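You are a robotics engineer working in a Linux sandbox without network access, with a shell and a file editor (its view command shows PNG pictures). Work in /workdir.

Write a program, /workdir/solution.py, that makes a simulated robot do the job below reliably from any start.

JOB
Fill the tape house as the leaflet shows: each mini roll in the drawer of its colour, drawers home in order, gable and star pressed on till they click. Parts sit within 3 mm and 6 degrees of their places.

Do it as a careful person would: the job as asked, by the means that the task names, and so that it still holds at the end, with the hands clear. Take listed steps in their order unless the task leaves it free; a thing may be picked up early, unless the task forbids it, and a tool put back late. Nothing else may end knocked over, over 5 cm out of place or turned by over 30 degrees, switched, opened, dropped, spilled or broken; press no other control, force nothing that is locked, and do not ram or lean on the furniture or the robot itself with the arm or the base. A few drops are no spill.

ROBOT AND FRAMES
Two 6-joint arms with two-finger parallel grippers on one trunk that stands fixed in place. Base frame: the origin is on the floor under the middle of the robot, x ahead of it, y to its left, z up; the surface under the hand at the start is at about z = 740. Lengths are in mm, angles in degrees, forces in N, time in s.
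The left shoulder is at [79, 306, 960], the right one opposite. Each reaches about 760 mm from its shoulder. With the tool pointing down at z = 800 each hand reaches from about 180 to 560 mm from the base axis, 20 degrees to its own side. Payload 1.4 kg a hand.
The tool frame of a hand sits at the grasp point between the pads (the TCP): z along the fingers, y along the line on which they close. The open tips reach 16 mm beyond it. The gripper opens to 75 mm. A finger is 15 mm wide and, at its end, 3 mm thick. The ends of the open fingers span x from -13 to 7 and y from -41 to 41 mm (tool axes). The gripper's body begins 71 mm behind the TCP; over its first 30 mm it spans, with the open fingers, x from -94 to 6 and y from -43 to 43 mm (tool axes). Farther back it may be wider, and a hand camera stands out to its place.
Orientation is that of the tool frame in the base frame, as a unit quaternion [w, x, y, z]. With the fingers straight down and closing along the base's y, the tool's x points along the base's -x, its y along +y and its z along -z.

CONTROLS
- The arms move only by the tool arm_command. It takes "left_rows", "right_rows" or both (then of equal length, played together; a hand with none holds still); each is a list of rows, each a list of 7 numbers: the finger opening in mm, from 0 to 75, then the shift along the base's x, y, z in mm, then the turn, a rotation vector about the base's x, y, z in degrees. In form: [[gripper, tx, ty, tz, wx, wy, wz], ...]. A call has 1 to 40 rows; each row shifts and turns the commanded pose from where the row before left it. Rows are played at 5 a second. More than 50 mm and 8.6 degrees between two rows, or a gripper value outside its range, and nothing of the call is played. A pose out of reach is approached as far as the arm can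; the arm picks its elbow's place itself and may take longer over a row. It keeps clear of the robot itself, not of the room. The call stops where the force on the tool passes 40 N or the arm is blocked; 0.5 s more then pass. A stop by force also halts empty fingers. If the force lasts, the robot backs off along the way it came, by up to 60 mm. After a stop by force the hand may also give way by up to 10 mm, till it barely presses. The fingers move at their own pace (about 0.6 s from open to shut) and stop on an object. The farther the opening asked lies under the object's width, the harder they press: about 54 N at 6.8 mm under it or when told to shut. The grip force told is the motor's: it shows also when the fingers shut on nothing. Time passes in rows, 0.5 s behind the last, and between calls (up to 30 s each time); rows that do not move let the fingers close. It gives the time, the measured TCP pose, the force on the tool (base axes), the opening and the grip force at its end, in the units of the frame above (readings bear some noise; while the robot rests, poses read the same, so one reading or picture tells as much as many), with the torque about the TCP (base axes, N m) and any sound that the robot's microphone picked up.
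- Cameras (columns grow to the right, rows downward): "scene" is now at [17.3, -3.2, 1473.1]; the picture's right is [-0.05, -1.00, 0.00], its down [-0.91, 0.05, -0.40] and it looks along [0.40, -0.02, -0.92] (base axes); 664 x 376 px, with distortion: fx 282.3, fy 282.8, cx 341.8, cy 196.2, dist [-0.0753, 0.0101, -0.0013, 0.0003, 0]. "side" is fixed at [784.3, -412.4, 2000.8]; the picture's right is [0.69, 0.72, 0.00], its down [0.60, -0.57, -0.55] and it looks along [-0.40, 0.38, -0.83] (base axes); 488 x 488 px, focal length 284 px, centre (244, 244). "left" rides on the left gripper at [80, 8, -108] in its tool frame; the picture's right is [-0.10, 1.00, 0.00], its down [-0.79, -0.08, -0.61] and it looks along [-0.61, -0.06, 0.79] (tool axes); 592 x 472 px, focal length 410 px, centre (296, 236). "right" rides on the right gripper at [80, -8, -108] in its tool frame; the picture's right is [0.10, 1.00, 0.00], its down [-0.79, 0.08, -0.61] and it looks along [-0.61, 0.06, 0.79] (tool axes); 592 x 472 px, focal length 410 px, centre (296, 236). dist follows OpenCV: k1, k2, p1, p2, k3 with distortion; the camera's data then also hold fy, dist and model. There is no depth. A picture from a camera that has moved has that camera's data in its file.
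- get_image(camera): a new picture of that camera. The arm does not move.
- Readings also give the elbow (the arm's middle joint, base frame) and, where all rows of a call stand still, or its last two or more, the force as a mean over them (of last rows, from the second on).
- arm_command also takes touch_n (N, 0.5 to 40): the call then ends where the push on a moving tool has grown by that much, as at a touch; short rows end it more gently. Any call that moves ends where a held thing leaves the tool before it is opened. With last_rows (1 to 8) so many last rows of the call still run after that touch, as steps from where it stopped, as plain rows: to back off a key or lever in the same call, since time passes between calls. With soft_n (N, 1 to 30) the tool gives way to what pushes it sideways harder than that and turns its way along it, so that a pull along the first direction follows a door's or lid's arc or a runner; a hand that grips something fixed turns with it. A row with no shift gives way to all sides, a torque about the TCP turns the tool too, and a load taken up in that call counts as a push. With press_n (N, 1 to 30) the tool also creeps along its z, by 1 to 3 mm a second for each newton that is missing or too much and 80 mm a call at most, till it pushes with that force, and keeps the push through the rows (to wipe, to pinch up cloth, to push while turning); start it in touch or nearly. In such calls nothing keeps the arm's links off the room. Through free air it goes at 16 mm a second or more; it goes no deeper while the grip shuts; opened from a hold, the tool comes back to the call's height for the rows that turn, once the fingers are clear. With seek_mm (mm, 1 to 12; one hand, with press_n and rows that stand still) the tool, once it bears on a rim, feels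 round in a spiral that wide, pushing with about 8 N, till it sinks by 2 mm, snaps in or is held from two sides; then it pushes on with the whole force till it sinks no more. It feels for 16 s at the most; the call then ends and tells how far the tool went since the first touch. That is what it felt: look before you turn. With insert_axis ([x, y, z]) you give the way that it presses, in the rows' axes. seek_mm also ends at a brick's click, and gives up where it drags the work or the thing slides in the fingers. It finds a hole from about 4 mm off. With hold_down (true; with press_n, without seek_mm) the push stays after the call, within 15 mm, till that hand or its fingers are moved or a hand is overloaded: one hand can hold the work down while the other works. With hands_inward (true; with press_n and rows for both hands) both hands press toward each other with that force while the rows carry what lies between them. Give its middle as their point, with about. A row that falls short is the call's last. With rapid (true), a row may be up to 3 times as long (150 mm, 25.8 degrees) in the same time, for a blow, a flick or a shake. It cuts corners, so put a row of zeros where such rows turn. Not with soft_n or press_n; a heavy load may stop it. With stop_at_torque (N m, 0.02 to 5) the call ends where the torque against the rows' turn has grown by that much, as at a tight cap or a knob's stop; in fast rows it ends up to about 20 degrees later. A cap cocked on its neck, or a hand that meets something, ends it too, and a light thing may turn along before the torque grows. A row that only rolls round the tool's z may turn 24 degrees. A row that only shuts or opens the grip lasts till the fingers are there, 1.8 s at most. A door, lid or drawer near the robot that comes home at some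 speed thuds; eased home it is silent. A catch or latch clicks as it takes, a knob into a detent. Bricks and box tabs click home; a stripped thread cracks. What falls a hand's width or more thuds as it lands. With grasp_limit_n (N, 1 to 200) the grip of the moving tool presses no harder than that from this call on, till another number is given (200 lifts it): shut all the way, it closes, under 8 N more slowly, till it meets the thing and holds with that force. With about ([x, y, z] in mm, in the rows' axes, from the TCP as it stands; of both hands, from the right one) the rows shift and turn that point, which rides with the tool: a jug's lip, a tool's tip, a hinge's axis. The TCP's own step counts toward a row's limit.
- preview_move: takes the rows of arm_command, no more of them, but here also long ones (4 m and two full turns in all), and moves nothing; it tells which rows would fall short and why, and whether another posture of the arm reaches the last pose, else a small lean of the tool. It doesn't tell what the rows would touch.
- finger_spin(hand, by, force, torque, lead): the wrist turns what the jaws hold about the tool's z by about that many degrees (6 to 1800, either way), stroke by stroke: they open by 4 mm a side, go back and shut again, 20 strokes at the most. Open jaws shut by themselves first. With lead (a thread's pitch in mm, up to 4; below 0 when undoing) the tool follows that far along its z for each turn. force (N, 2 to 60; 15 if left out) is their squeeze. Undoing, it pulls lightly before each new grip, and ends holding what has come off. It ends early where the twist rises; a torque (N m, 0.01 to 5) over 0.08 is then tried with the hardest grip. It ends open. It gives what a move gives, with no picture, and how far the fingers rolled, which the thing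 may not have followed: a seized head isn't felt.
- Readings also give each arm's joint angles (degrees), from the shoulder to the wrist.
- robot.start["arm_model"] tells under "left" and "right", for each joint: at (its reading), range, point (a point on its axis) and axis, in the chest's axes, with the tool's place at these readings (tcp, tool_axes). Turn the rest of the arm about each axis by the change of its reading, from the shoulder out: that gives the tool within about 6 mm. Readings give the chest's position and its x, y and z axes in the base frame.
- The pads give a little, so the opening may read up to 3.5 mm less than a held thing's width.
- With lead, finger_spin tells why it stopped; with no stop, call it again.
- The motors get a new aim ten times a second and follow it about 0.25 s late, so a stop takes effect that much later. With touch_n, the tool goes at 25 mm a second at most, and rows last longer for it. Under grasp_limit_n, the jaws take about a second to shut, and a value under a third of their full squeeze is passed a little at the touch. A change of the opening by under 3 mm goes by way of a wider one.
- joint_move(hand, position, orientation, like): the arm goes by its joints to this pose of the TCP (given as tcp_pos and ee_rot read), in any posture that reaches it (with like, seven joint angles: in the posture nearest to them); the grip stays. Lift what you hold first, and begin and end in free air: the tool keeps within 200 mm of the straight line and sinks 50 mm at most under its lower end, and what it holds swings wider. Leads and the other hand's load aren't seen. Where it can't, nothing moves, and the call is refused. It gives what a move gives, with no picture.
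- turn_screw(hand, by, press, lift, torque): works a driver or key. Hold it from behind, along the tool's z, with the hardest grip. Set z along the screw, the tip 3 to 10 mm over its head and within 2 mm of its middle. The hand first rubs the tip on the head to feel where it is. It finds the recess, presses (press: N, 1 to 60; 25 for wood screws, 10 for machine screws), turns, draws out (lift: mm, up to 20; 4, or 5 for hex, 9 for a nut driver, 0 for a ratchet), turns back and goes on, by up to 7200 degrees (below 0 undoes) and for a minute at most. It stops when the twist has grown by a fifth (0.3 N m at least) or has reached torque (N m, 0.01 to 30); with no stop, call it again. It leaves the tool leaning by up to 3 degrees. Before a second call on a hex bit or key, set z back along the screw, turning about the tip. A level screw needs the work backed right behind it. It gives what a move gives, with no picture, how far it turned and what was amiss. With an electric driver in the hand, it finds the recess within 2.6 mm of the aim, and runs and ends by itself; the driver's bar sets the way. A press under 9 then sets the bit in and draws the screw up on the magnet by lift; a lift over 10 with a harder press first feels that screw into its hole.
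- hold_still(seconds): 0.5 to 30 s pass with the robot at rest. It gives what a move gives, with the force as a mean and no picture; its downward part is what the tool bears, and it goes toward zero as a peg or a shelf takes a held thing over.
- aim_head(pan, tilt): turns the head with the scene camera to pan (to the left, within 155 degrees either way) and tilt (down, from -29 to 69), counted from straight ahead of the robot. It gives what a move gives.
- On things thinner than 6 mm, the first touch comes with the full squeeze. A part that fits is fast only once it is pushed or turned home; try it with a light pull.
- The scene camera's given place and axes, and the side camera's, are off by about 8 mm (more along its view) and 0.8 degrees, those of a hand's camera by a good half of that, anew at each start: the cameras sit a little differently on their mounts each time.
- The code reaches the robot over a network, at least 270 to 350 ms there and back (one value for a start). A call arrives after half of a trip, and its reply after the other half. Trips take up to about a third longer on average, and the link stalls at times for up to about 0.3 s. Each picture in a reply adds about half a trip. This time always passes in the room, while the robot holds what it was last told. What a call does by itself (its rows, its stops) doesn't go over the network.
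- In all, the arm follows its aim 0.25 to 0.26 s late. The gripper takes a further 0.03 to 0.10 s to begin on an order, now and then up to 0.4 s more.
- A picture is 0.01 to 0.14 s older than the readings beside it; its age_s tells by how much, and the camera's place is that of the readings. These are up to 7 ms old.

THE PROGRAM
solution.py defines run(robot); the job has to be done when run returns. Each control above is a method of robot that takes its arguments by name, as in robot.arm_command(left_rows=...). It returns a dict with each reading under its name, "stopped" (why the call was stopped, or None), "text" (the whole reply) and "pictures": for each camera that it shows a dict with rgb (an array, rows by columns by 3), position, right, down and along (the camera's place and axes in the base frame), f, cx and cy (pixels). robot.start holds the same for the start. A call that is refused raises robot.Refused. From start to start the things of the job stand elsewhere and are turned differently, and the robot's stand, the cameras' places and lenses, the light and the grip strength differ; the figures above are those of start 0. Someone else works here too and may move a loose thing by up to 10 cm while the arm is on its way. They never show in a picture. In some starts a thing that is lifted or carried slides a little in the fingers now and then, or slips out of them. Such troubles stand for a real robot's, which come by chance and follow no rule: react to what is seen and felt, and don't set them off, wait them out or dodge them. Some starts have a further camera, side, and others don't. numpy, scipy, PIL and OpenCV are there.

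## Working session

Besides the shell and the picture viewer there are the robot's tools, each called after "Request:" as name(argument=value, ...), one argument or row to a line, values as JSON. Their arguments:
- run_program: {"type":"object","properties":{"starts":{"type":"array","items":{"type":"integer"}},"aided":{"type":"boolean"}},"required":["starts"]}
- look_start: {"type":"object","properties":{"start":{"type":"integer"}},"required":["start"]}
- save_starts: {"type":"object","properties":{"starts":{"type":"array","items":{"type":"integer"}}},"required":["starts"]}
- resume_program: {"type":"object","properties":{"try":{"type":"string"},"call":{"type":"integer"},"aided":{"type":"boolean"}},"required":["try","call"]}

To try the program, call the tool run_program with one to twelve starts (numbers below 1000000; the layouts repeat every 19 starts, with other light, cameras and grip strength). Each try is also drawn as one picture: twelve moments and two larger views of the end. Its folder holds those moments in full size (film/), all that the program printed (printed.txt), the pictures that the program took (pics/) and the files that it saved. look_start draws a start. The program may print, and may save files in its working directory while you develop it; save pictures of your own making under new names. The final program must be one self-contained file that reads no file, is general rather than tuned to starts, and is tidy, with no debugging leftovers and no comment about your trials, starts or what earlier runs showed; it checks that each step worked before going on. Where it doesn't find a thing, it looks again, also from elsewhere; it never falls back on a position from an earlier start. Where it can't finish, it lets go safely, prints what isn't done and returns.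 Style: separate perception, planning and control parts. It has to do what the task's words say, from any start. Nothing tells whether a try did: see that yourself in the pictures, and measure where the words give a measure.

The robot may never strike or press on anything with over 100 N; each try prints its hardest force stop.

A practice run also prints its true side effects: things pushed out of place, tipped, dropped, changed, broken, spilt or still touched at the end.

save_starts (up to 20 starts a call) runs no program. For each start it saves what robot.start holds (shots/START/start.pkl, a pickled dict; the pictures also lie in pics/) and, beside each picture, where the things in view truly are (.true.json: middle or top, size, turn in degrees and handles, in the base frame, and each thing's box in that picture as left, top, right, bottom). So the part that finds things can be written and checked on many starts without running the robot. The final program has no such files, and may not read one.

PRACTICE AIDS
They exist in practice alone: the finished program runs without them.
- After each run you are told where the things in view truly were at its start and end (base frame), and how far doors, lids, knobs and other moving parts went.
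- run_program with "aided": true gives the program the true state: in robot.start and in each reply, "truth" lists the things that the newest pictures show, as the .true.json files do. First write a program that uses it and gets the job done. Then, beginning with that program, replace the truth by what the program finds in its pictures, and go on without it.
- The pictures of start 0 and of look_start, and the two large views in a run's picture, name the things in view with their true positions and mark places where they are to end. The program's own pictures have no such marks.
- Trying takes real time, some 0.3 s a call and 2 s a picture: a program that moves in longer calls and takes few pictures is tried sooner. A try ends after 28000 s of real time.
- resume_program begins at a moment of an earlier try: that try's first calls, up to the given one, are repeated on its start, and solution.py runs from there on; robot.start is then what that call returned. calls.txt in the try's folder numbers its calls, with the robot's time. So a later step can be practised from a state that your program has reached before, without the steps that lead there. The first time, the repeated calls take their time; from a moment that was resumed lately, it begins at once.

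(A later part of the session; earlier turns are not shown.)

View /workdir/v/a.png

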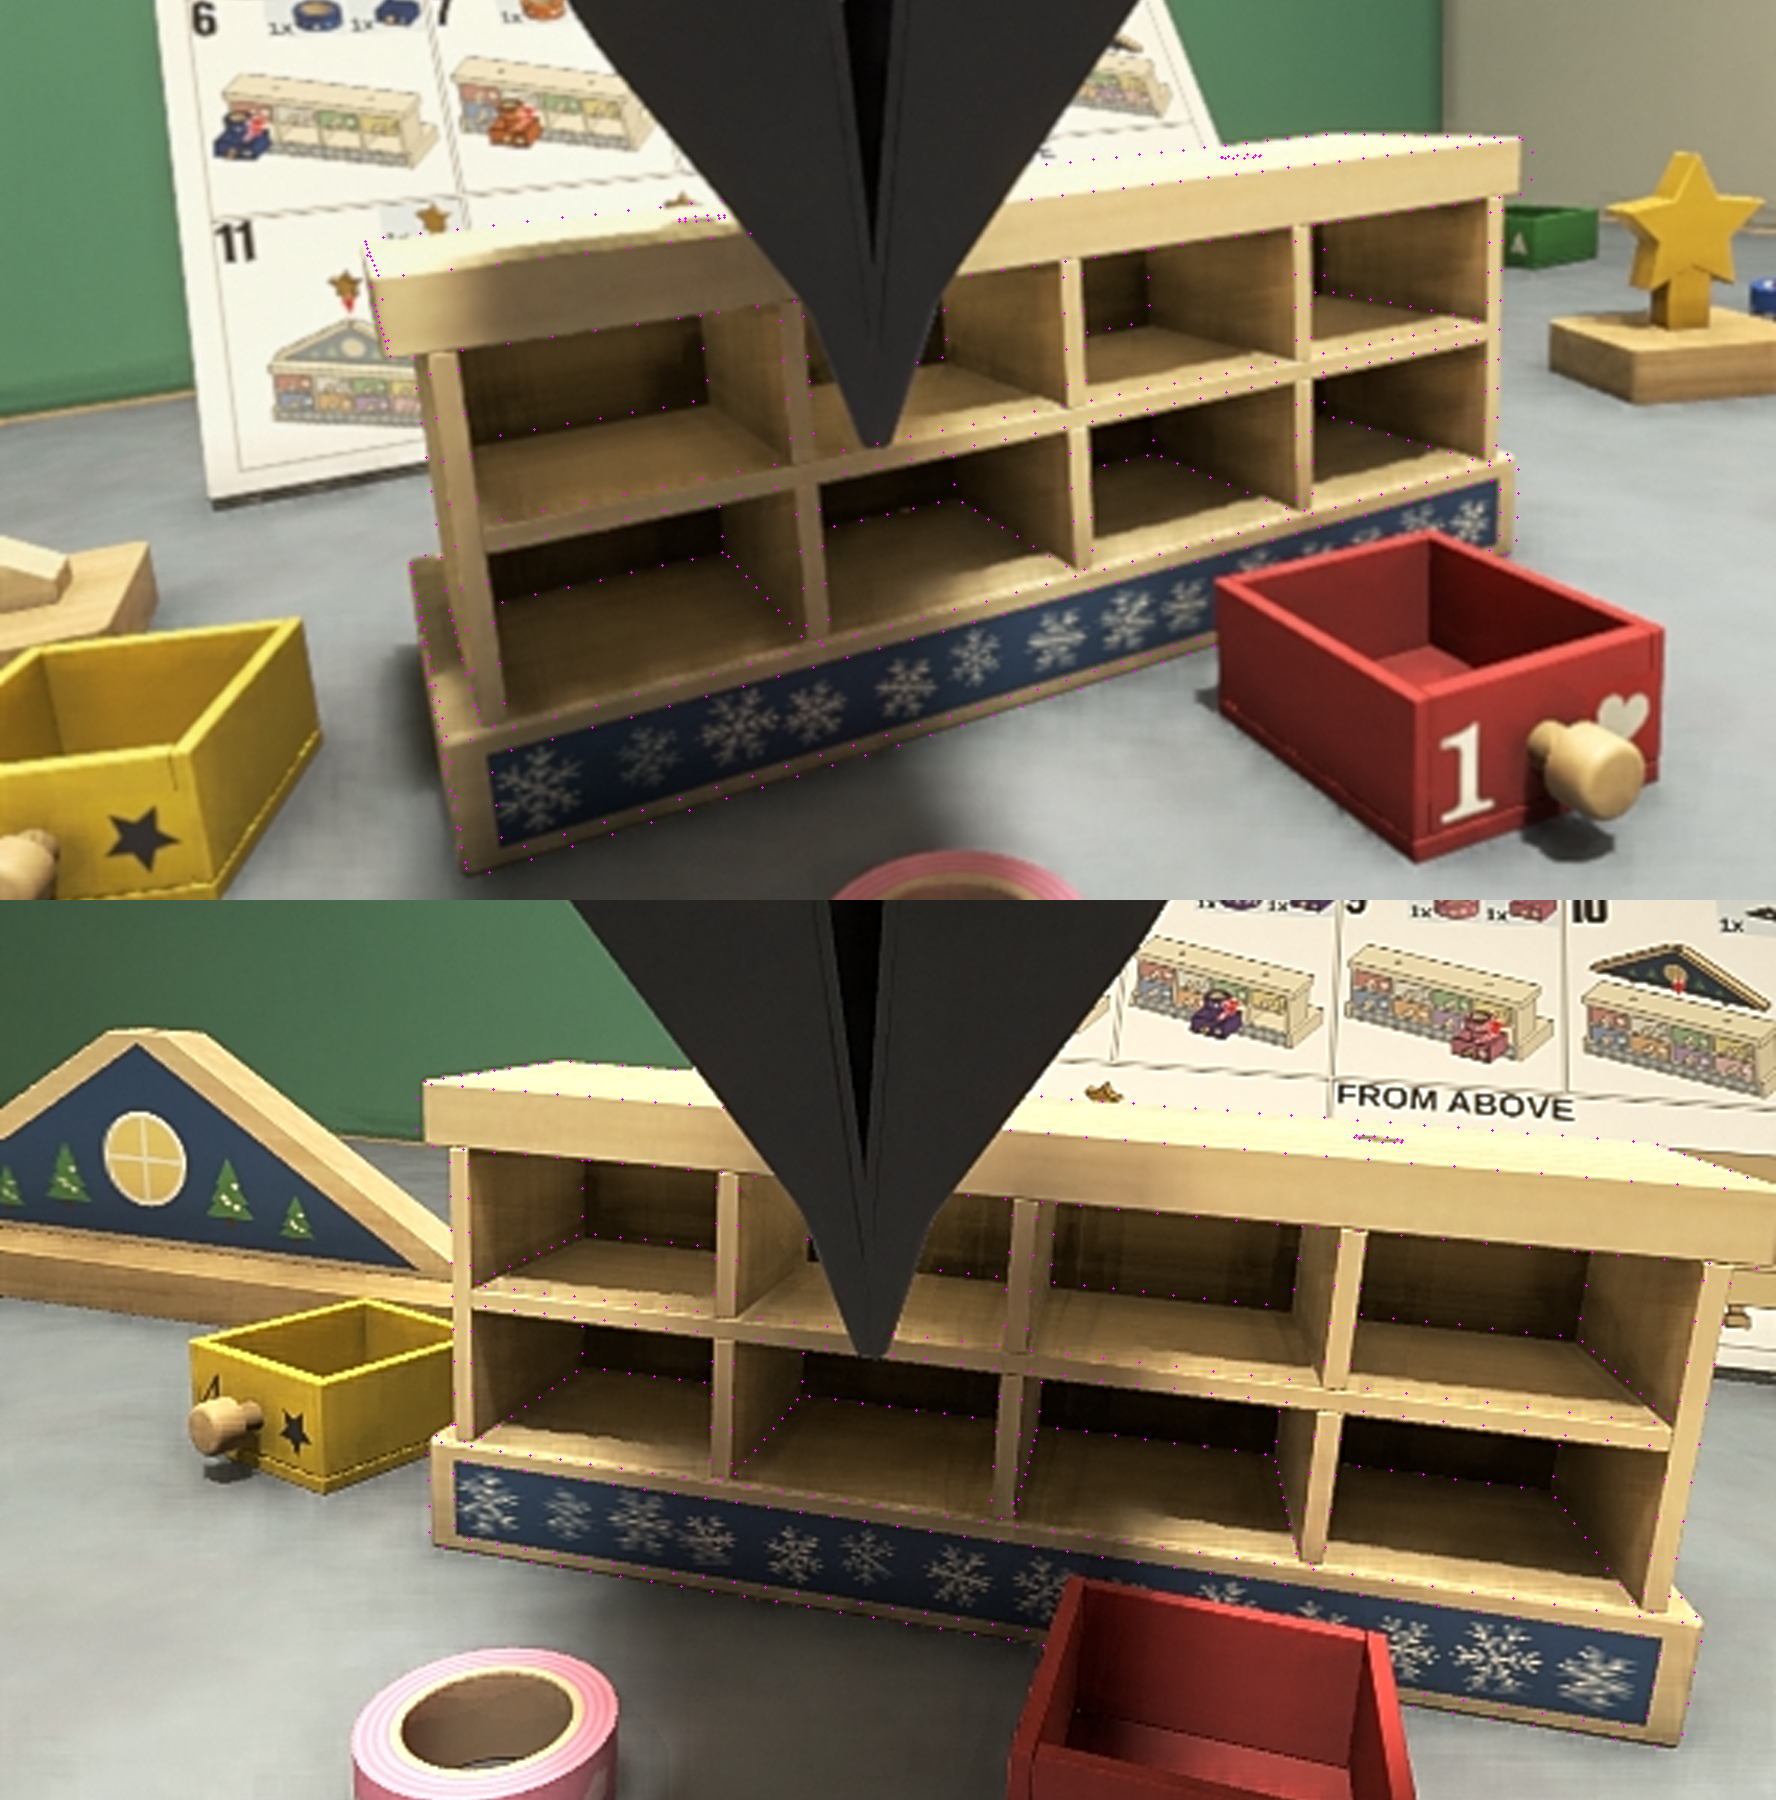

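```bash
cd /workdir; cat > dev/d4.py <<'E'
exec(open('/workdir/dev/lib.py').read())
from scipy.optimize import least_squares
N=dict(bx=-2,tx=-2.7,tb=53.5,bb=83.3,Lb=114.4,Lt=114.4,hb=22.,z1=50,z2=54,zc=82,zt=94,cw=24.85,pitch=53.8,out=109.4,dep=48,by=108.8,b1=2.5,b2=19,hx=25.4,hy=60)
K=list(N);g0=np.array([N[k] for k in K],float)
def U(g): return type('o',(),dict(zip(K,g)))
def pts(g):
    o=U(g);w=lambda k,s:o.pitch*(1.5-k)+s*o.cw
    # (picture, pixel in 3x view, point)
    return [(0,374,281,o.tx,o.Lt,o.zt),(0,392,355,o.tx,o.Lt,o.zc),(0,1521,138,o.tx,-o.Lt,o.zt),(0,1518,192,o.tx,-o.Lt,o.zc),(0,365,240,o.tb,o.Lt,o.zt),
    (0,445,743,o.bx,o.Lb,o.hb),(0,464,872,o.bx,o.Lb,0),(0,1516,456,o.bx,-o.Lb,o.hb),(0,413,560,o.bb,o.Lb,o.hb),(0,487,757,o.bx,o.by,o.b2),(0,499,848,o.bx,o.by,o.b1),(0,1499,478,o.bx,-o.by,o.b2),
    (0,505,711,0,w(0,1),o.hb),(0,808,637,0,w(0,-1),o.hb),(0,830,632,0,w(1,1),o.hb),(0,1075,568,0,w(1,-1),o.hb),(0,1091,565,0,w(2,1),o.hb),(0,1297,509,0,w(2,-1),o.hb),(0,1311,506,0,w(3,1),o.hb),(0,1483,459,0,w(3,-1),o.hb),
    (0,486,552,0,w(0,1),o.z1),(0,796,482,0,w(0,-1),o.z1),(0,1069,428,0,w(1,-1),o.z1),(0,1486,339,0,w(3,-1),o.z1),(0,1487,323,0,w(3,-1),o.z2),(0,710,404,o.dep,w(0,-1),o.z2),(0,1148,330,o.dep,w(2,-1),o.z2),
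    (3,424,1082,o.tx,o.Lt,o.zt),(3,428,1143,o.tx,o.Lt,o.zc),(3,557,1061,o.tb,o.Lt,o.zt),(3,1663,1142,o.tb,-o.Lt,o.zt),(3,430,1441,o.bx,o.Lb,o.hb),(3,435,1545,o.bx,o.Lb,0),(3,1703,1624,o.bx,-o.Lb,o.hb),(3,1679,1747,o.bx,-o.Lb,0),
    (3,454,1462,o.bx,o.by,o.b2),(3,457,1535,o.bx,o.by,o.b1),(3,1663,1637,o.bx,-o.by,o.b2),(3,1647,1724,o.bx,-o.by,o.b1),
    (3,474,1440,0,w(0,1),o.hb),(3,712,1476,0,w(0,-1),o.hb),(3,731,1479,0,w(1,1),o.hb),(3,994,1516,0,w(1,-1),o.hb),(3,1014,1519,0,w(2,1),o.hb),(3,1300,1560,0,w(2,-1),o.hb),(3,1323,1563,0,w(3,1),o.hb),(3,1643,1608,0,w(3,-1),o.hb),(3,1669,1612,0,-o.out,o.hb),(3,456,1438,0,o.out,o.hb),
    (3,471,1305,0,w(0,1),o.z1),(3,471,1289,0,w(0,1),o.z2),(3,1668,1450,0,w(3,-1),o.z1),(3,1672,1428,0,w(3,-1),o.z2),(3,1342,1413,0,w(3,1),o.z1),(3,1344,1392,0,w(3,1),o.z2),(3,1579,1342,o.dep,w(3,-1),o.z2),(3,585,1238,o.dep,w(0,1),o.z2),(3,1379,1139,o.hx,-o.hy,o.zt)]
D=pickle.load(open('dev/d2.pkl','rb'))[:6];P=[Picture(d[5]) for d in D];T=[d[2] for d in D]
def res(x):
    A=np.array(pts(x[12:]));r=[]
    for j,k in enumerate((0,3)):
        B=A[A[:,0]==k];u=np.c_[591-((B[:,1]+.5)/3-.5),471-((B[:,2]-300*k+400+.5)/3-.5)]
        r+=list((P[k].pixels(carry(T[k]@from_step(x[6*j:6*j+6]),B[:,3:]))-u).ravel())
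    return np.r_[r,(x[12:]-g0)*.1,(x[12+K.index('Lb')]-114.5)*20]
s=least_squares(res,np.r_[np.zeros(12),g0],loss='soft_l1',f_scale=.5);g=s.x[12:];print(np.abs(s.fun).mean(),dict(zip(K,g.round(1).tolist())))
def lines(g):
    o=U(g);L=[];w=lambda k,s:o.pitch*(1.5-k)+s*o.cw
    def st(a,b,n): t=(np.arange(n)+.5)/n;a=np.array(a,float);d=np.array(b)-a;L.append(np.c_[a+t[:,None]*d,np.tile(d/np.linalg.norm(d),(n,1))])
    def bx(x,y,z):
        for i in y:
            for j in z: st((x[0],i,j),(x[1],i,j),10)
            for j in x: st((j,i,z[0]),(j,i,z[1]),5)
        for i in x:
            for j in z: st((i,y[0],j),(i,y[1],j),40)
    bx((o.bx,o.bb),(-o.Lb,o.Lb),(0,o.hb));bx((o.tx,o.tb),(-o.Lt,o.Lt),(o.zc,o.zt))
    for k in range(4):
        for z in((o.hb,o.z1),(o.z2,o.zc)):
            for s in(1,-1): st((0,w(k,s),z[0]),(0,w(k,s),z[1]),8);st((0,w(k,s),z[0]),(o.dep,w(k,s),z[0]),8);st((o.dep,w(k,s),z[0]),(o.dep,w(k,s),z[1]),5)
            st((o.dep,w(k,1),z[0]),(o.dep,w(k,-1),z[0]),8)
        for z in(o.z1,o.z2): st((0,w(k,1),z),(0,w(k,-1),z),10)
    for s in(1,-1):
        st((0,s*o.out,o.hb),(0,s*o.out,o.zc),12);st((o.bx,s*o.by,o.b1),(o.bx,s*o.by,o.b2),6);L.append(np.hstack(ring_stroke(4.1,(o.hx,s*o.hy),2,o.zt,12)))
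    for z in(o.b1,o.b2): st((o.bx,-o.by,z),(o.bx,o.by,z),40)
    return np.vstack(L)
def solid(g):
    o=U(g);sides=[-o.out,*(o.pitch*k+e for k in(-1.5,-.5,.5,1.5) for e in(-o.cw,o.cw)),o.out]
    S=[box((o.bx,o.bb),(-o.Lb,o.Lb),(0,o.hb)),box((o.tx,o.tb),(-o.Lt,o.Lt),(o.zc,o.zt)),box((o.dep,o.dep+4),(-o.out,o.out),(o.hb,o.zc)),box((0,o.dep),(-o.out,o.out),(o.z1,o.z2))]+[box((0,o.dep),sides[k:k+2],(o.hb,o.zc)) for k in range(0,10,2)]
    A=lines(g);return Shape(S,lines=[(A[:,:3],A[:,3:])])
sh=solid(g);scr=[hand_parts(d[4],0)+[(DRAWER if a else ROLL,b) for a,b in d[3]] for d in D]
for k in range(6):
    s=max((Sighting(P[k],sh,T[k]@shift(dx,dy),np.diag([4,4,2,.5,.5,1])**2,scr[k]) for dx in(-5,0,5) for dy in(-3,3)),key=lambda s:s.evidence);T[k]=s.pose;print(round(s.support,2),end=' ')
n=len(K)
for reach in(2.5,2,2,1.5,1.5,1.5):
    sh=solid(g);A=lines(g);dA=[(lines(g+.01*e)-A)[:,:3]/.01 for e in np.eye(n)];H=np.zeros((n+36,)*2);b=np.zeros(n+36);sup=[]
    for k,p in enumerate(P):
        Q=carry(T[k],A[:,:3]);u,nr,ln=p.lines(Q,A[:,3:]@T[k][:3,:3].T);v=p.sees(Q,scr[k]+[(sh,T[k])])&(ln>.25);Q,u,nr=Q[v],u[v],nr[v]
        o,c=p.edge_offsets(u,nr,reach);w=c/(1+(o/(.5*reach))**2)**2;sup.append(w.mean())
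        sl=np.c_[nr,-(nr*Q[:,:2]).sum(1)/Q[:,2]]*p.focal/Q[:,2:]@T[k][:3,:3];J=np.zeros((len(Q),n+36))
        J[:,n+6*k:n+6*k+6]=np.c_[sl,np.radians(np.cross(A[v,:3],sl))]
        for j in range(n): J[:,j]=(dA[j][v]*sl).sum(1)
        H+=J.T@(J*w[:,None]);b+=J.T@(w*o)
    H+=np.eye(n+36)*.3;j=K.index('Lb');H[j,j]+=1e4;d=np.linalg.solve(H,b);g+=d[:n];T=[t@from_step(d[n+6*k:n+6*k+6]) for k,t in enumerate(T)]
print(np.round(sup,2).tolist(),dict(zip(K,g.round(2).tolist())))
tile([draw(P[k],[(solid(g),T[k])],3,screens=scr[k])[400:1300] for k in (2,3)],1)
E
python3 dev/d4.py
```

```text
0.36192961447668465 {'bx': -1.4, 'tx': 0.1, 'tb': 52.3, 'bb': 80.9, 'Lb': 114.5, 'Lt': 114.6, 'hb': 22.8, 'z1': 50.5, 'z2': 53.9, 'zc': 82.0, 'zt': 93.7, 'cw': 25.0, 'pitch': 53.7, 'out': 109.8, 'dep': 48.2, 'by': 109.2, 'b1': 2.8, 'b2': 18.4, 'hx': 25.0, 'hy': 60.0}
0.52 0.48 0.55 0.66 0.62 0.63 [0.55, 0.48, 0.65, 0.7, 0.68, 0.67] {'bx': -1.14, 'tx': 0.43, 'tb': 55.95, 'bb': 80.51, 'Lb': 114.5, 'Lt': 114.92, 'hb': 22.28, 'z1': 49.61, 'z2': 53.65, 'zc': 81.28, 'zt': 93.08, 'cw': 24.77, 'pitch': 53.67, 'out': 109.3, 'dep': 48.23, 'by': 108.88, 'b1': 2.79, 'b2': 18.42, 'hx': 28.11, 'hy': 60.46}
```

View /workdir/v/a.png

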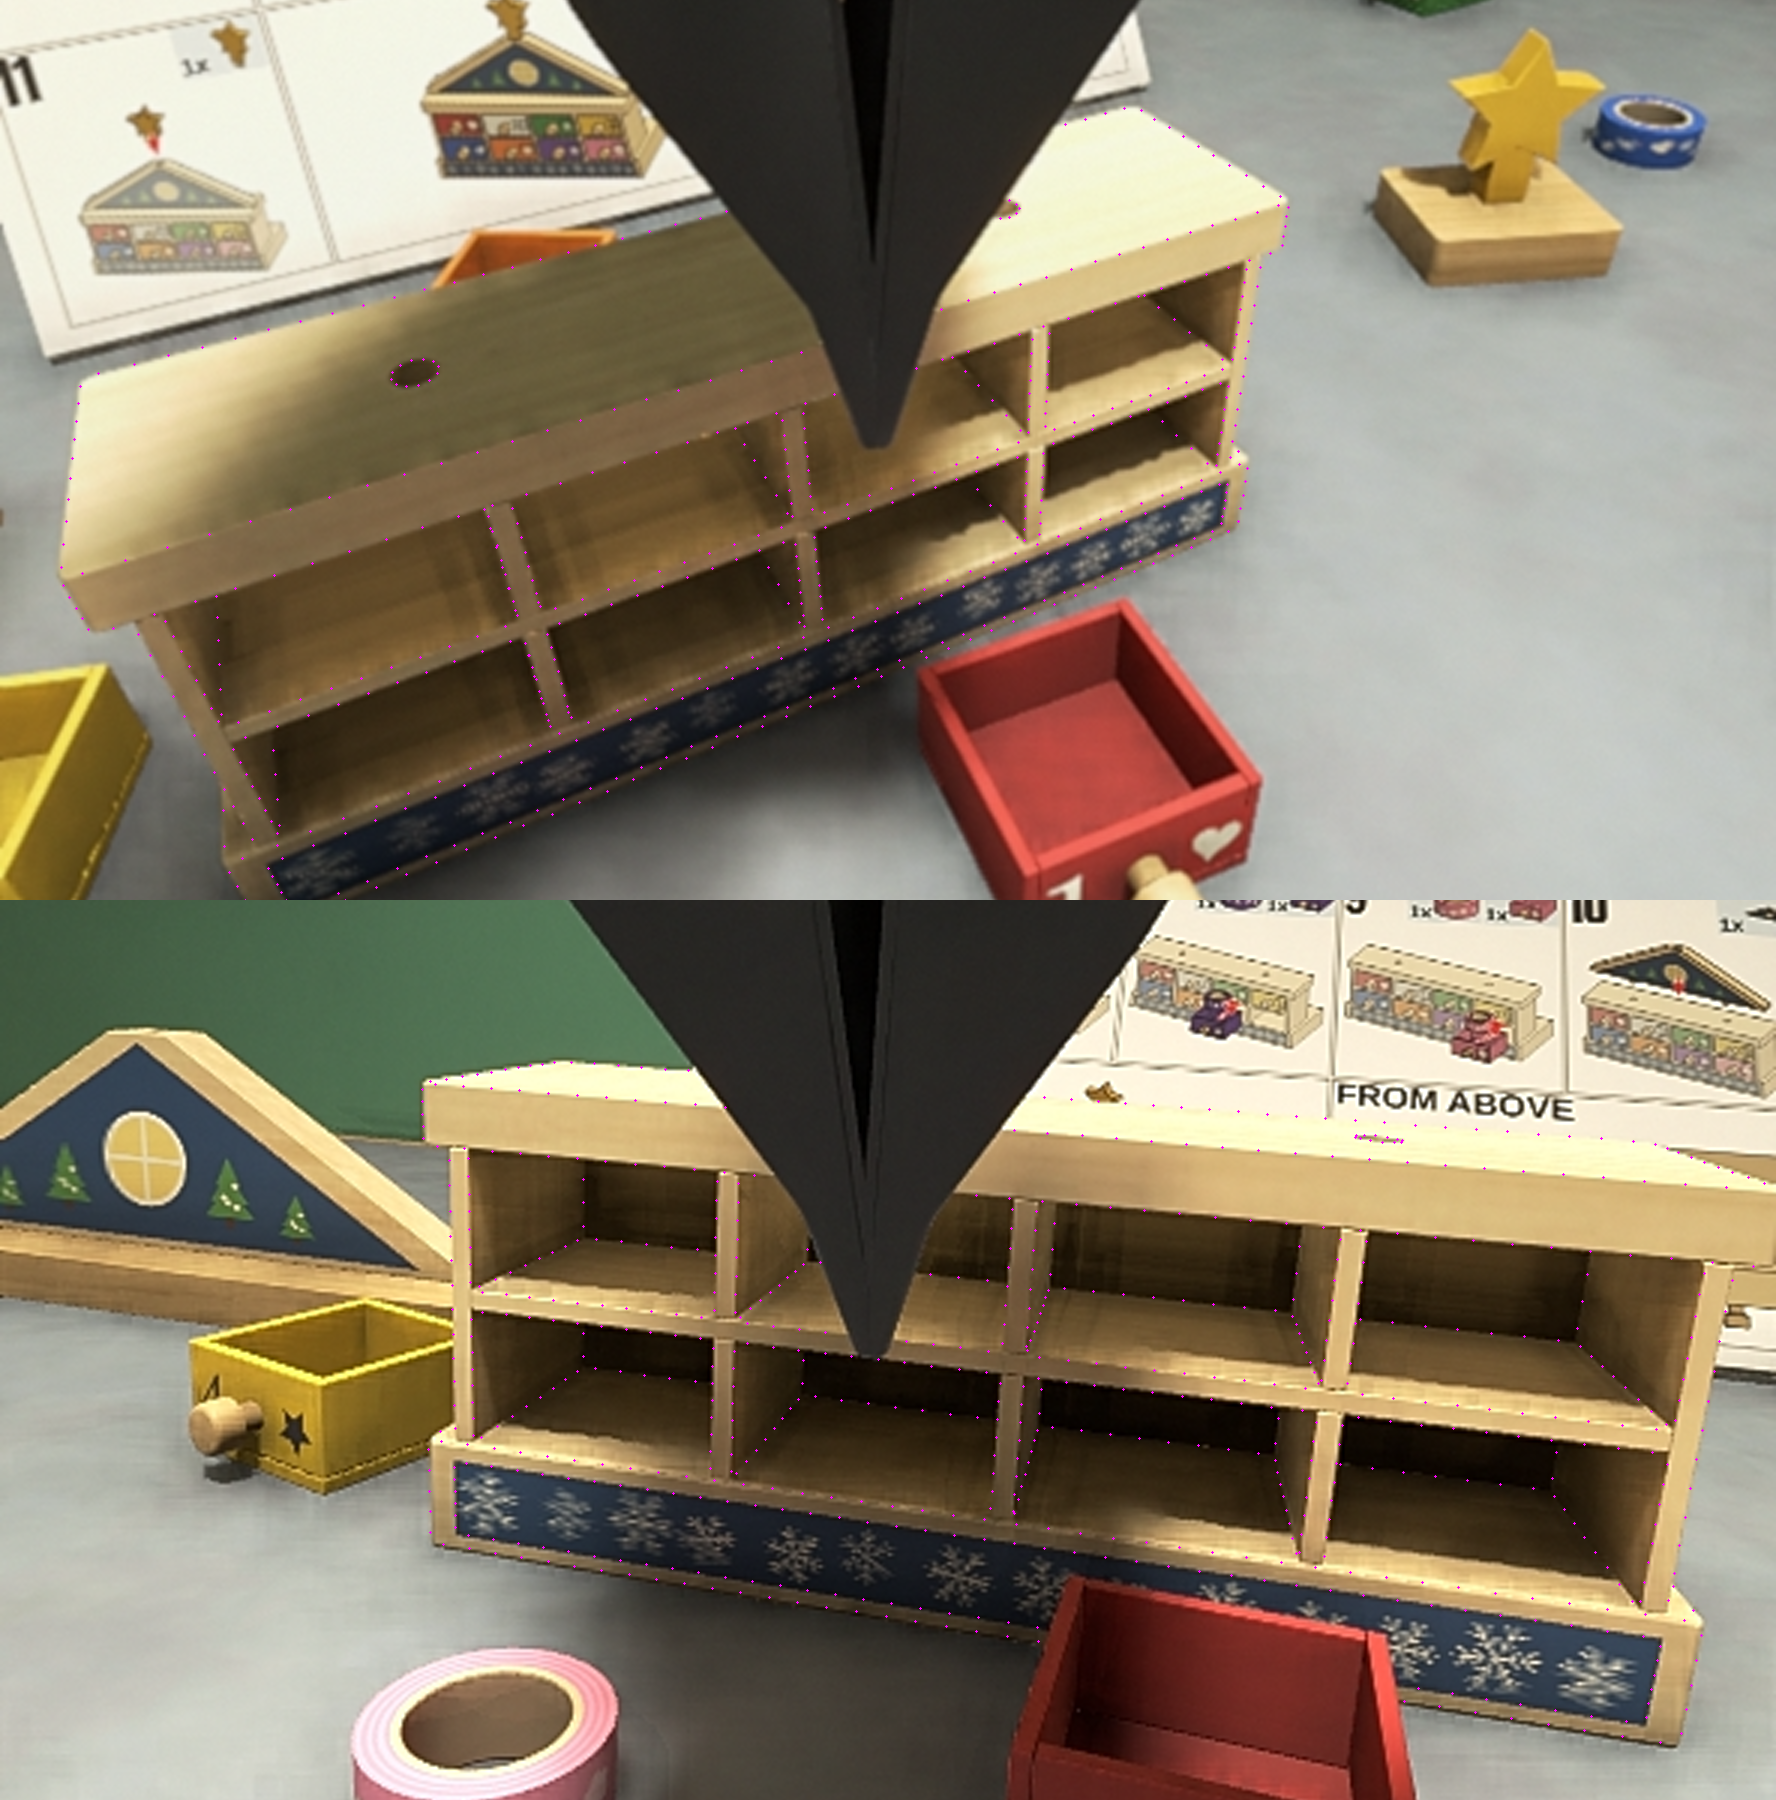

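```bash
cd /workdir/dev; python3 - <<'E'
p='src/20_shapes.py';s=open(p).read()
a=s.index('def house_shape');b=s.index('def gable_shape')
s=s[:a]+'''def house_shape():
    sides = [-109.3, *(CUBBY_PITCH * k + edge for k in (-1.5, -0.5, 0.5, 1.5) for edge in (-24.8, 24.8)), 109.3]
    base, top = box((-1, 84.3), (-114.5, 114.5), (0, 22.1)), box((0, 56), (-114.7, 114.7), (81.3, 93.3))
    walls = [box((0, 48.4), sides[k:k + 2], (22.1, 81.3)) for k in range(0, 10, 2)]
    back, shelf = box((48.4, 52.4), (-109.3, 109.3), (22.1, 81.3)), box((0, 48.4), sides[1::7], (49.6, 53.65))
    holes = [ring_stroke(4.1, (28, y), 2, 93.3, 12) for y in (-60, 60)]
    band = outline_strokes(oblong((-108.9, 108.9), (2.8, 18.4)), 0, -1.0, 6.3)
    return Shape([base, top, back, shelf, *walls], 6.3, lines=holes + band,
                 bulk=[base, top, box((0, 52.4), (-109.3, 109.3), (22, 82))])


'''+s[b:]
s=s.replace('CUBBIES = {colour: shift(24.0, 53.5 * (1.5 - k % 4), 54.0 if k < 4 else 22.0) for k, colour in enumerate(COLOURS)}','''CUBBY_PITCH = 53.65
CUBBIES = {colour: shift(24.3, CUBBY_PITCH * (1.5 - k % 4), 53.65 if k < 4 else 22.1)
           for k, colour in enumerate(COLOURS)}''').replace('shift(24.5, 0.0, 94.0)','shift(28.0, 0.0, 93.3)')
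s=s.replace("TABLE_AREA = np.array([(200.0, -700.0), (860.0, 680.0)])","TABLE_AREA = np.array([(180.0, -800.0), (900.0, 800.0)])")
open(p,'w').write(s)
p='src/40_vision.py';s=open(p).read()
s=s.replace("Finder(HOUSE, 94.0","Finder(HOUSE, 93.3")
s=s.replace('''SIGHT = 600.0
''','''def find_rim(picture, camera, hidden, side):
    """The table's wooden rim on the left (+1) or right (-1): how plain it is, its y at x = 0, and its slope."""
    offsets, slants = (values[:, None] for values in grid(np.arange(380.0, 950.0, 3.0), np.arange(-0.16, 0.17, 0.02)))
    x = np.arange(200.0, 850.0, 16.0)
    yellow, clear = [], True
    for beside in (-7.0, 6.0):
        y = side * (offsets + beside) + slants * (x - 500)
        points = carry(inverse(camera), np.stack(np.broadcast_arrays(x, y, TABLE), axis=-1))
        pixels = picture.pixels(points).astype(np.float32)
        yellow.append(-cv2.remap(picture.tone[..., 2], pixels, None, cv2.INTER_LINEAR))
        clear &= (cv2.remap(1 - hidden, pixels, None, cv2.INTER_NEAREST) > 0) & (points[..., 2] > 50)
    scores = (clear * (((yellow[1] - yellow[0]) / 0.25).clip(0, 1) - 0.4)).sum(axis=1)
    inner = np.flatnonzero(scores >= min(scores.max(), max(7.0, 0.7 * scores.max())))
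    inner = inner[offsets[inner, 0] < offsets[inner, 0].min() + 20]
    best = inner[scores[inner].argmax()]
    return scores[best], side * offsets[best, 0] - 500 * slants[best, 0], slants[best, 0]


SIGHT = 600.0
''')
open(p,'w').write(s)
p='src/50_world.py';s=open(p).read()
s=s.replace("(0.40, -0.10)","(0.25, -0.09)").replace("np.arange(240, 830, 25), np.arange(-675, 651, 25)","np.arange(240, 830, 25), np.arange(-725, 726, 25)")
s=s.replace('''        self.unseen = np.ones(len(TABLE_SPOTS))

''','''        self.unseen = np.ones(len(TABLE_SPOTS))
        self.rims = {}

''')
s=s.replace('''        if wanted:
            points''','''        if LEAFLET in wanted or wanted and arm.chain.side not in self.rims:
            self.note_rim(view)
        if wanted:
            points''')
s=s.replace('''    def calibrate(self''','''    def note_rim(self, view):
        side = view.arm.chain.side
        rim = find_rim(view.picture, view.arm.camera, view.picture.silhouettes(view.hands(), 12), side)
        if rim[0] > max(7.0, 0.7 * self.rims.get(side, [0])[0]):
            self.rims[side] = rim

    def inside_rims(self, points):
        """How far points are from the table's sides, beyond which there may be walls."""
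        ways = [side * (offset + slant * points[..., 0] - points[..., 1])
                for side, (_, offset, slant) in self.rims.items()]
        return np.min(ways + [np.full(points.shape[:-1], 1000.0)], axis=0)

    def calibrate(self''')
open(p,'w').write(s)
p='lib.py';s=open(p).read().replace('-40.3','-41.7');open(p,'w').write(s)
p='rec.py';s=open(p).read().replace('-40.3','-41.7');open(p,'w').write(s)
E
cd ..; cat > dev/d5.py <<'E'
exec(open('/workdir/dev/lib.py').read())
ims=[]
for st in range(19):
    S=pickle.load(open(f'shots/{st}/start.pkl','rb'));W=World();A={h:ArmModel(h,(0,0,960),W.estimate) for h in('left','right')};W.arms=list(A.values())
    for h,a in A.items(): a.read(a.chain.sharpen(np.delete(S[h+'_joint angles'],2),S[h+'_tcp_pos']),S[h+'_gripper_width'])
    o=[]
    for h,a in A.items():
        p=Picture(S['pictures'][h]);c=W.calibrate(a,p);v=W.observe(a,p,[ROLL,DRAWER,HOUSE,FULL_HOLDER,FULL_BLOCK,LEAFLET]);r=find_rim(p,a.camera,p.silhouettes(v.hands(),12),a.chain.side)
        o+=[h[0],c,len(v.found),a.pose[:3,3].round(),'rim %.0f %.0f %.2f'%(r[0],r[1]+500*r[2],r[2])]
        if h=='right':
            im=p.rgb[...,::-1].copy();u=p.pixels(carry(inverse(a.camera),[(x,r[1]+r[2]*x,740) for x in(250,850)])).astype(int);cv2.line(im,u[0],u[1],(255,0,255),1);ims.append(cv2.resize(im[::-1,::-1],None,fx=.5,fy=.5,interpolation=cv2.INTER_AREA))
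    print(st,*o,[NAME[t.shape] for t in W.things if t.shape not in TINTS])
tile(ims,5)
E
python3 dev/d5.py
```

```text
0 l True 4 [303. 397. 993.] rim 12 491 0.02 r True 3 [ 209. -523. 1038.] rim 7 -686 -0.02 []
1 l True 4 [254. 469. 991.] rim 16 536 -0.00 r True 8 [ 302. -142.  990.] rim 1 -455 0.16 []
2 l True 4 [290. 416. 994.] rim 8 530 -0.04 r True 6 [ 289. -252.  993.] rim 1 -593 0.16 ['house', 'block', 'star']
3 l True 3 [265. 440. 990.] rim 5 545 0.02 r True 7 [ 330. -223.  993.] rim 1 -539 0.16 ['block', 'star', 'leaflet']
4 l True 7 [ 271.  453. 1024.] rim 19 548 0.06 r True 4 [ 250. -480. 1026.] rim 7 -629 0.04 ['holder', 'gable']
5 l True 7 [306. 135. 991.] rim 0 440 0.16 r True 8 [ 273. -459.  989.] rim 8 -635 -0.00 ['block', 'star']
6 l True 3 [246. 487. 991.] rim 6 701 0.10 r True 8 [ 248. -102. 1030.] rim 1 -452 -0.16 ['block', 'star']
7 l True 4 [ 286.  427. 1013.] rim 19 425 -0.00 r True 6 [ 316. -235. 1023.] rim 0 -575 -0.16 ['house']
8 l True 4 [276. 410. 993.] rim 7 563 0.08 r True 4 [ 216. -511.  994.] rim 6 -641 -0.02 []
9 l True 3 [273. 436. 985.] rim 11 536 -0.00 r True 7 [ 322. -224.  992.] rim 0 -527 -0.16 ['block', 'star']
10 l True 4 [238. 486. 990.] rim 4 644 0.10 r True 4 [ 266. -429. 1014.] rim 12 -533 -0.00 []
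11 l True 3 [ 282.  437. 1032.] rim 22 491 -0.00 r True 10 [ 317. -227.  993.] rim 0 -530 -0.16 ['house', 'block', 'star', 'leaflet']
12 l True 6 [268. 455. 990.] rim 6 554 0.08 r True 10 [ 313. -141. 1021.] rim 0 -467 -0.16 ['house', 'leaflet']
13 l True 5 [ 248.  487. 1025.] rim 10 626 -0.04 r True 4 [ 292. -448.  991.] rim 19 -518 0.06 []
14 l True 2 [273. 441. 991.] rim 7 542 0.02 r True 6 [ 282. -167.  992.] rim 0 -479 -0.00 []
15 l True 7 [315. 116. 994.] rim 0 437 0.16 r True 6 [ 303. -150. 1017.] rim 0 -461 -0.16 []
16 l True 5 [ 241.  456. 1038.] rim 9 650 0.06 r True 5 [ 249. -449. 1032.] rim 14 -524 0.04 ['leaflet']
17 l True 7 [299. 257. 993.] rim 1 578 0.16 r True 5 [ 278. -410.  993.] rim 8 -578 0.10 ['block', 'star']
18 l True 6 [ 282.  414. 1027.] rim 7 548 0.02 r True 6 [ 282. -166.  993.] rim 1 -473 -0.16 ['leaflet']
```

View /workdir/v/a.png

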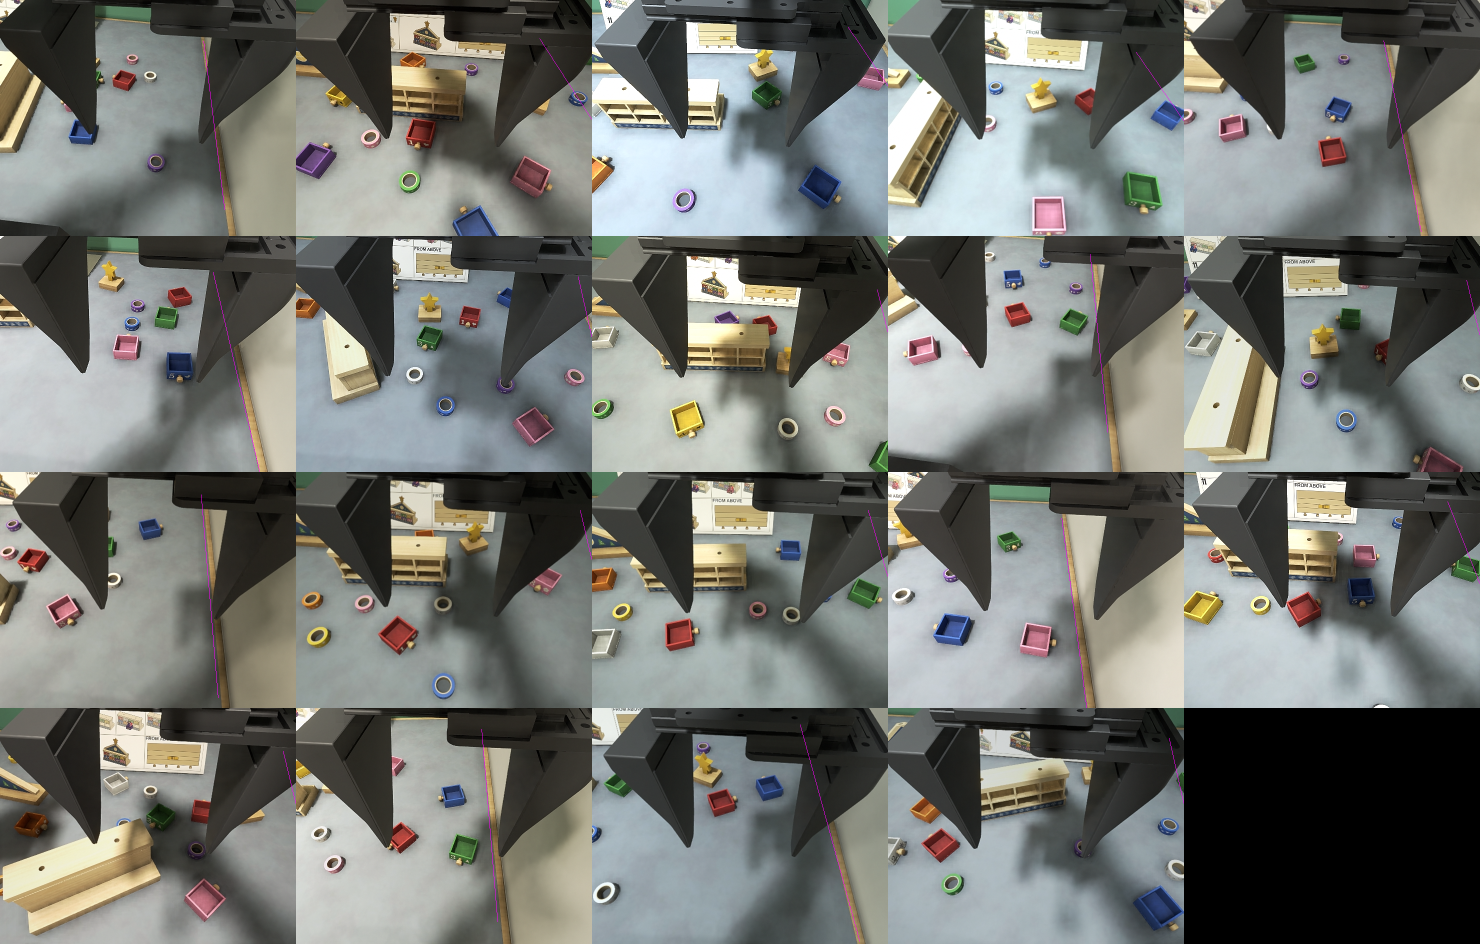

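```bash
cd /workdir; sed -i 's/if rim\[0\] > max(7.0, 0.7/if rim[0] > max(4.0, 0.7/' dev/src/50_world.py; sed -i 's/min(scores.max(), max(7.0, 0.7/min(scores.max(), max(4.0, 0.7/' dev/src/40_vision.py; cat > dev/d6.py <<'E'
# dataset of pictures with camera estimate and true house pose (camera frame)
exec(open('/workdir/dev/d1.py').read().replace("__name__=='__main__'","0"))
out=[]
for run in sorted(glob.glob('runs/004_*')):
    P=load(run);T=truth(int(run.split('start')[1]))
    for p in P:
        if not p.cam or p.cam[2]<.38 or p.cam[1]<3: continue
        mount=Chain(1 if p.hand=='left' else -1,(0,0,960)).mount;C=p.cam[0];hand=hand_parts(inverse(mount),p.w)
        s=Sighting(p,HOUSE,inverse(C)@tpose(T[0]),np.diag([3,3,1.5,.4,.4,.6])**2,hand)
        if s.share>.15 and s.distance<600: out.append((run[5:],dict(rgb=p.rgb,f=p.focal,cx=p.centre[0]+.5,cy=p.centre[1]+.5),C,inverse(mount),p.w,s.pose,s.support,s.share))
pickle.dump(out,open('dev/d6.pkl','wb'))
E
python3 dev/d6.py; cat > dev/d7.py <<'E'
exec(open('/workdir/dev/lib.py').read())
F=FINDERS[HOUSE];F.most=12
for run,data,C,tool,w,T,sup,share in pickle.load(open('dev/d6.pkl','rb')):
    p=Picture(data);hand=hand_parts(tool,w);cs=F.candidates(p,C,p.silhouettes(hand,12));Wd=C@T
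    r=[(k,round(gap(t,Wd)),round(wrap(yaw_of(t)-yaw_of(Wd)))) for k,c in enumerate(cs) for t in F.twins(c) if gap(t,Wd)<30 and abs(wrap(yaw_of(t)-yaw_of(Wd)))<10]
    print(run,'sup %.2f share %.2f'%(sup,share),r,end=' | ')
E
python3 dev/d7.py | sed 's/004_start//g; s/sup //g; s/share //g'
```

```text
0 0.58 0.38 [(0, 4, -1)] | 0 0.59 0.24 [(1, 1, -1)] | 0 0.63 0.32 [(0, 9, 2)] | 0 0.42 0.18 [(3, 6, -2)] | 0 0.64 0.31 [(1, 5, 2)] | 0 0.68 0.17 [] | 0 0.82 0.18 [(0, 6, -2)] | 0 0.63 0.18 [] | 0 0.58 0.31 [(0, 1, -1)] | 1 0.69 0.39 [(1, 1, 0)] | 1 0.52 0.30 [(0, 1, 0)] | 1 0.64 0.33 [(4, 6, 0)] | 1 0.50 0.34 [(3, 2, 0)] | 1 0.55 0.30 [(0, 1, 0), (4, 27, 4)] | 1 0.57 0.22 [(9, 2, 0)] | 1 0.69 0.40 [(0, 2, 0)] | 1 0.57 0.29 [(5, 3, 0)] | 1 0.67 0.25 [(1, 3, 0)] | 1 0.56 0.49 [(0, 3, 0)] | 1 0.73 0.33 [(6, 3, 0)] | 3 0.65 0.20 [(9, 0, -2)] | 3 0.52 0.47 [(1, 1, 1)] | 3 0.50 0.18 [] | 3 0.58 0.24 [(0, 1, 2)] | 3 0.61 0.16 [(8, 8, 2)] | 3 0.55 0.44 [(0, 2, -2)] | 3 0.49 0.30 [] | 3 0.68 0.16 [] | 3 0.58 0.38 [(0, 2, 2), (3, 30, 2)] | 3 0.56 0.24 [(0, 2, -2)] | 3 0.67 0.23 [(0, 3, -2)] | 3 0.68 0.38 [(0, 3, 2)] | 4 0.65 0.23 [(11, 3, 0)] | 4 0.63 0.20 [] | 4 0.58 0.22 [] | 4 0.53 0.17 [] | 4 0.56 0.18 [(11, 4, 0)] | 4 0.57 0.21 [] | 4 0.68 0.18 [(0, 5, 0)] | 4 0.69 0.29 [] | 4 0.74 0.18 [(0, 4, 0)] | 6 0.65 0.24 [(0, 4, 3)] | 6 0.70 0.39 [(4, 5, -1)] | 6 0.57 0.30 [(1, 2, -1)] | 6 0.61 0.17 [(0, 2, -1), (1, 28, -1)] | 6 0.65 0.19 [(0, 4, 3)] | 6 0.66 0.45 [(2, 5, -1)] | 6 0.60 0.28 [(5, 0, 3)] | 6 0.73 0.38 [(4, 1, 2)] | 6 0.63 0.21 [(3, 4, -2)] | 6 0.76 0.23 [(0, 4, 3)] | 7 0.62 0.33 [] | 7 0.62 0.31 [(0, 2, -2)] | 7 0.57 0.17 [] | 7 0.62 0.37 [(0, 2, -2)] | 7 0.67 0.33 [(3, 6, 2), (7, 28, -2)] | 7 0.58 0.44 [(3, 6, 2)] | 7 0.67 0.29 [] | 
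```

```bash
cd /workdir/dev; python3 - <<'E'
p='src/40_vision.py';s=open(p).read()
s=s.replace('''        self.shown = self.find_shown()
        if len(self.shown) >= 16:''','''        self.find_shown()
        if len(self.shown) >= 16:''').replace('''    @property
    def share(self):
        return len(self.shown) / len(self.shape.points)

''','').replace('''        points, _, _, length = self.project(slice(None))
        return np.flatnonzero(self.picture.sees(points, [*self.screens, (self.shape, self.pose)]) & (length > 0.25))
''','''        """Notes which edge points show, and what share they are of those that face the camera."""
        points, _, _, length = self.project(slice(None))
        facing = (length > 0.25) & ~self.shape.solids.hides(self.shape.points, inverse(self.pose)[:3, 3])
        self.shown = np.flatnonzero(facing)[self.picture.sees(points[facing], self.screens)]
        self.share = len(self.shown) / max(1, facing.sum())
''').replace("                self.shown = self.find_shown()\n","                self.find_shown()\n").replace("4.0, 4.0, 0.12, 4)","4.0, 4.0, 0.12, 8)")
open(p,'w').write(s)
p='src/50_world.py';s=open(p).read()
s=s.replace("if sighting.share < 0.12:","if sighting.share < 0.18:").replace("plain = sighting.share > 0.3 ","plain = sighting.share > 0.45 ").replace("sighting.share > 0.25:","sighting.share > 0.4:").replace("or sighting.share < 0.3:","or sighting.share < 0.5:")
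s=s.replace("HOUSE: 0.42","HOUSE: 0.48")
s=s.replace("if shape is LEAFLET and abs(yaw_of(twin)) > 45:","if shape is LEAFLET and (abs(yaw_of(twin)) > 40 or twin[0, 3] < 550):")
open(p,'w').write(s)
p='src/60_routes.py';s=open(p).read()
s=s.replace("        self.arm = arm\n","        self.world, self.arm = world, arm\n")
s=s.replace('''box([FOREARM[0]], [0], (60, 130, 200))), carry(frames[3], [(0, 0, 0), (0, 0, 50)])]''','''box([FOREARM[0] / 2], [0], (0, 65, 130, 195))),
                     carry(frames[3], [(0, 0, 0), (0, 0, 50)])]''').replace("np.full(5, 42.0)","np.full(6, 45.0)")
s=s.replace('''            room[able] = self.among_things(points, radii)
''','''            inside = (self.world.inside_rims(points) + RIM_WIDTH - radii).min(axis=1)
            room[able] = np.minimum(self.among_things(points, radii), inside)
''')
s=s.replace('''for bearing, yaw, tilt in [grid(np.arange(-42, 43, 14), (-60, -30, 0, 30, 60), (0, 15))]])
''','''for bearing, yaw, tilt in [grid(np.arange(-42, 43, 14), (-60, -30, 0, 30, 60), (0, 15))]])
        if arm.chain.side not in world.rims:
            tools = tools[arm.chain.side * (tools[:, 1, 3] - arm.chain.shoulder[1]) < -30]
''')
open(p,'w').write(s)
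p='src/20_shapes.py';s=open(p).read()
s=s.replace("MAX_OPENING","RIM_WIDTH = 12.0\nMAX_OPENING",1);open(p,'w').write(s)
p='src/70_control.py';s=open(p).read()
s=s.replace("1000.0, 40.0 * self.chain.side) @ shift(250.0)","1010.0, 12.0 * self.chain.side) @ shift(190.0)");open(p,'w').write(s)
p='src/80_survey.py';s=open(p).read()
s=s.replace('''        world.calibrate(arm, arm.picture())
        arm.set_grip(0.0)
        world.calibrate(arm, arm.picture())
    for count in range(45):''','''        world.calibrate(arm, arm.picture())
        arm.set_grip(0.0)
        picture = arm.picture()
        world.calibrate(arm, picture)
        world.observe(arm, picture, missing_shapes(world))
        for yaw in (30.0, 50.0):
            side = arm.chain.side
            if side not in world.rims:
                arm.travel(upright(*arm.chain.shoulder[:2], 990.0, -12.0 * side) @ shift(290.0) @ pointing(side * yaw, 5))
                arm.look(*missing_shapes(world))
    for count in range(22):''')
s=s.replace("weights = world.unseen.copy()","weights = world.unseen * (world.inside_rims(TABLE_SPOTS) > 15)")
s=s.replace("LARGE = ((HOUSE, HOUSE), (FULL_HOLDER, HOLDER), (FULL_BLOCK, BLOCK), (LEAFLET, LEAFLET))","LARGE = ((LEAFLET, LEAFLET), (FULL_HOLDER, HOLDER), (FULL_BLOCK, BLOCK), (HOUSE, HOUSE))")
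open(p,'w').write(s)
p='src/50_world.py';s=open(p).read()
s=s.replace("if LEAFLET in wanted or wanted and arm.chain.side not in self.rims:","if wanted and not any(thing.name for thing in self.things):");open(p,'w').write(s)
p='d1.py';s=open(p).read()
s=s.replace("((HOUSE,HOUSE),(FULL_HOLDER,HOLDER),(FULL_BLOCK,BLOCK),(LEAFLET,LEAFLET))","LARGE").replace("    for a in W.arms: print(a.faults[:24])","    print({k:np.round([v[0],v[1]+500*v[2],v[2]*57]) for k,v in W.rims.items()})");open(p,'w').write(s)
E
cd ..; (python3 dev/d1.py runs/004_start{0,3,4} > /tmp/o1 &  python3 dev/d1.py runs/004_start{6,7} runs/003_start2 > /tmp/o2; wait); cat /tmp/o1 /tmp/o2
```

```text
  File "/workdir/dev/d1.py", line 19
    v=W.observe(a,p,[ROLL,DRAWER]+[s for s,k inLARGE if k not in have])
                                             ^^^^^^^
SyntaxError: 'in' expected after for-loop variables
  File "/workdir/dev/d1.py", line 19
    v=W.observe(a,p,[ROLL,DRAWER]+[s for s,k inLARGE if k not in have])
                                             ^^^^^^^
SyntaxError: 'in' expected after for-loop variables
```

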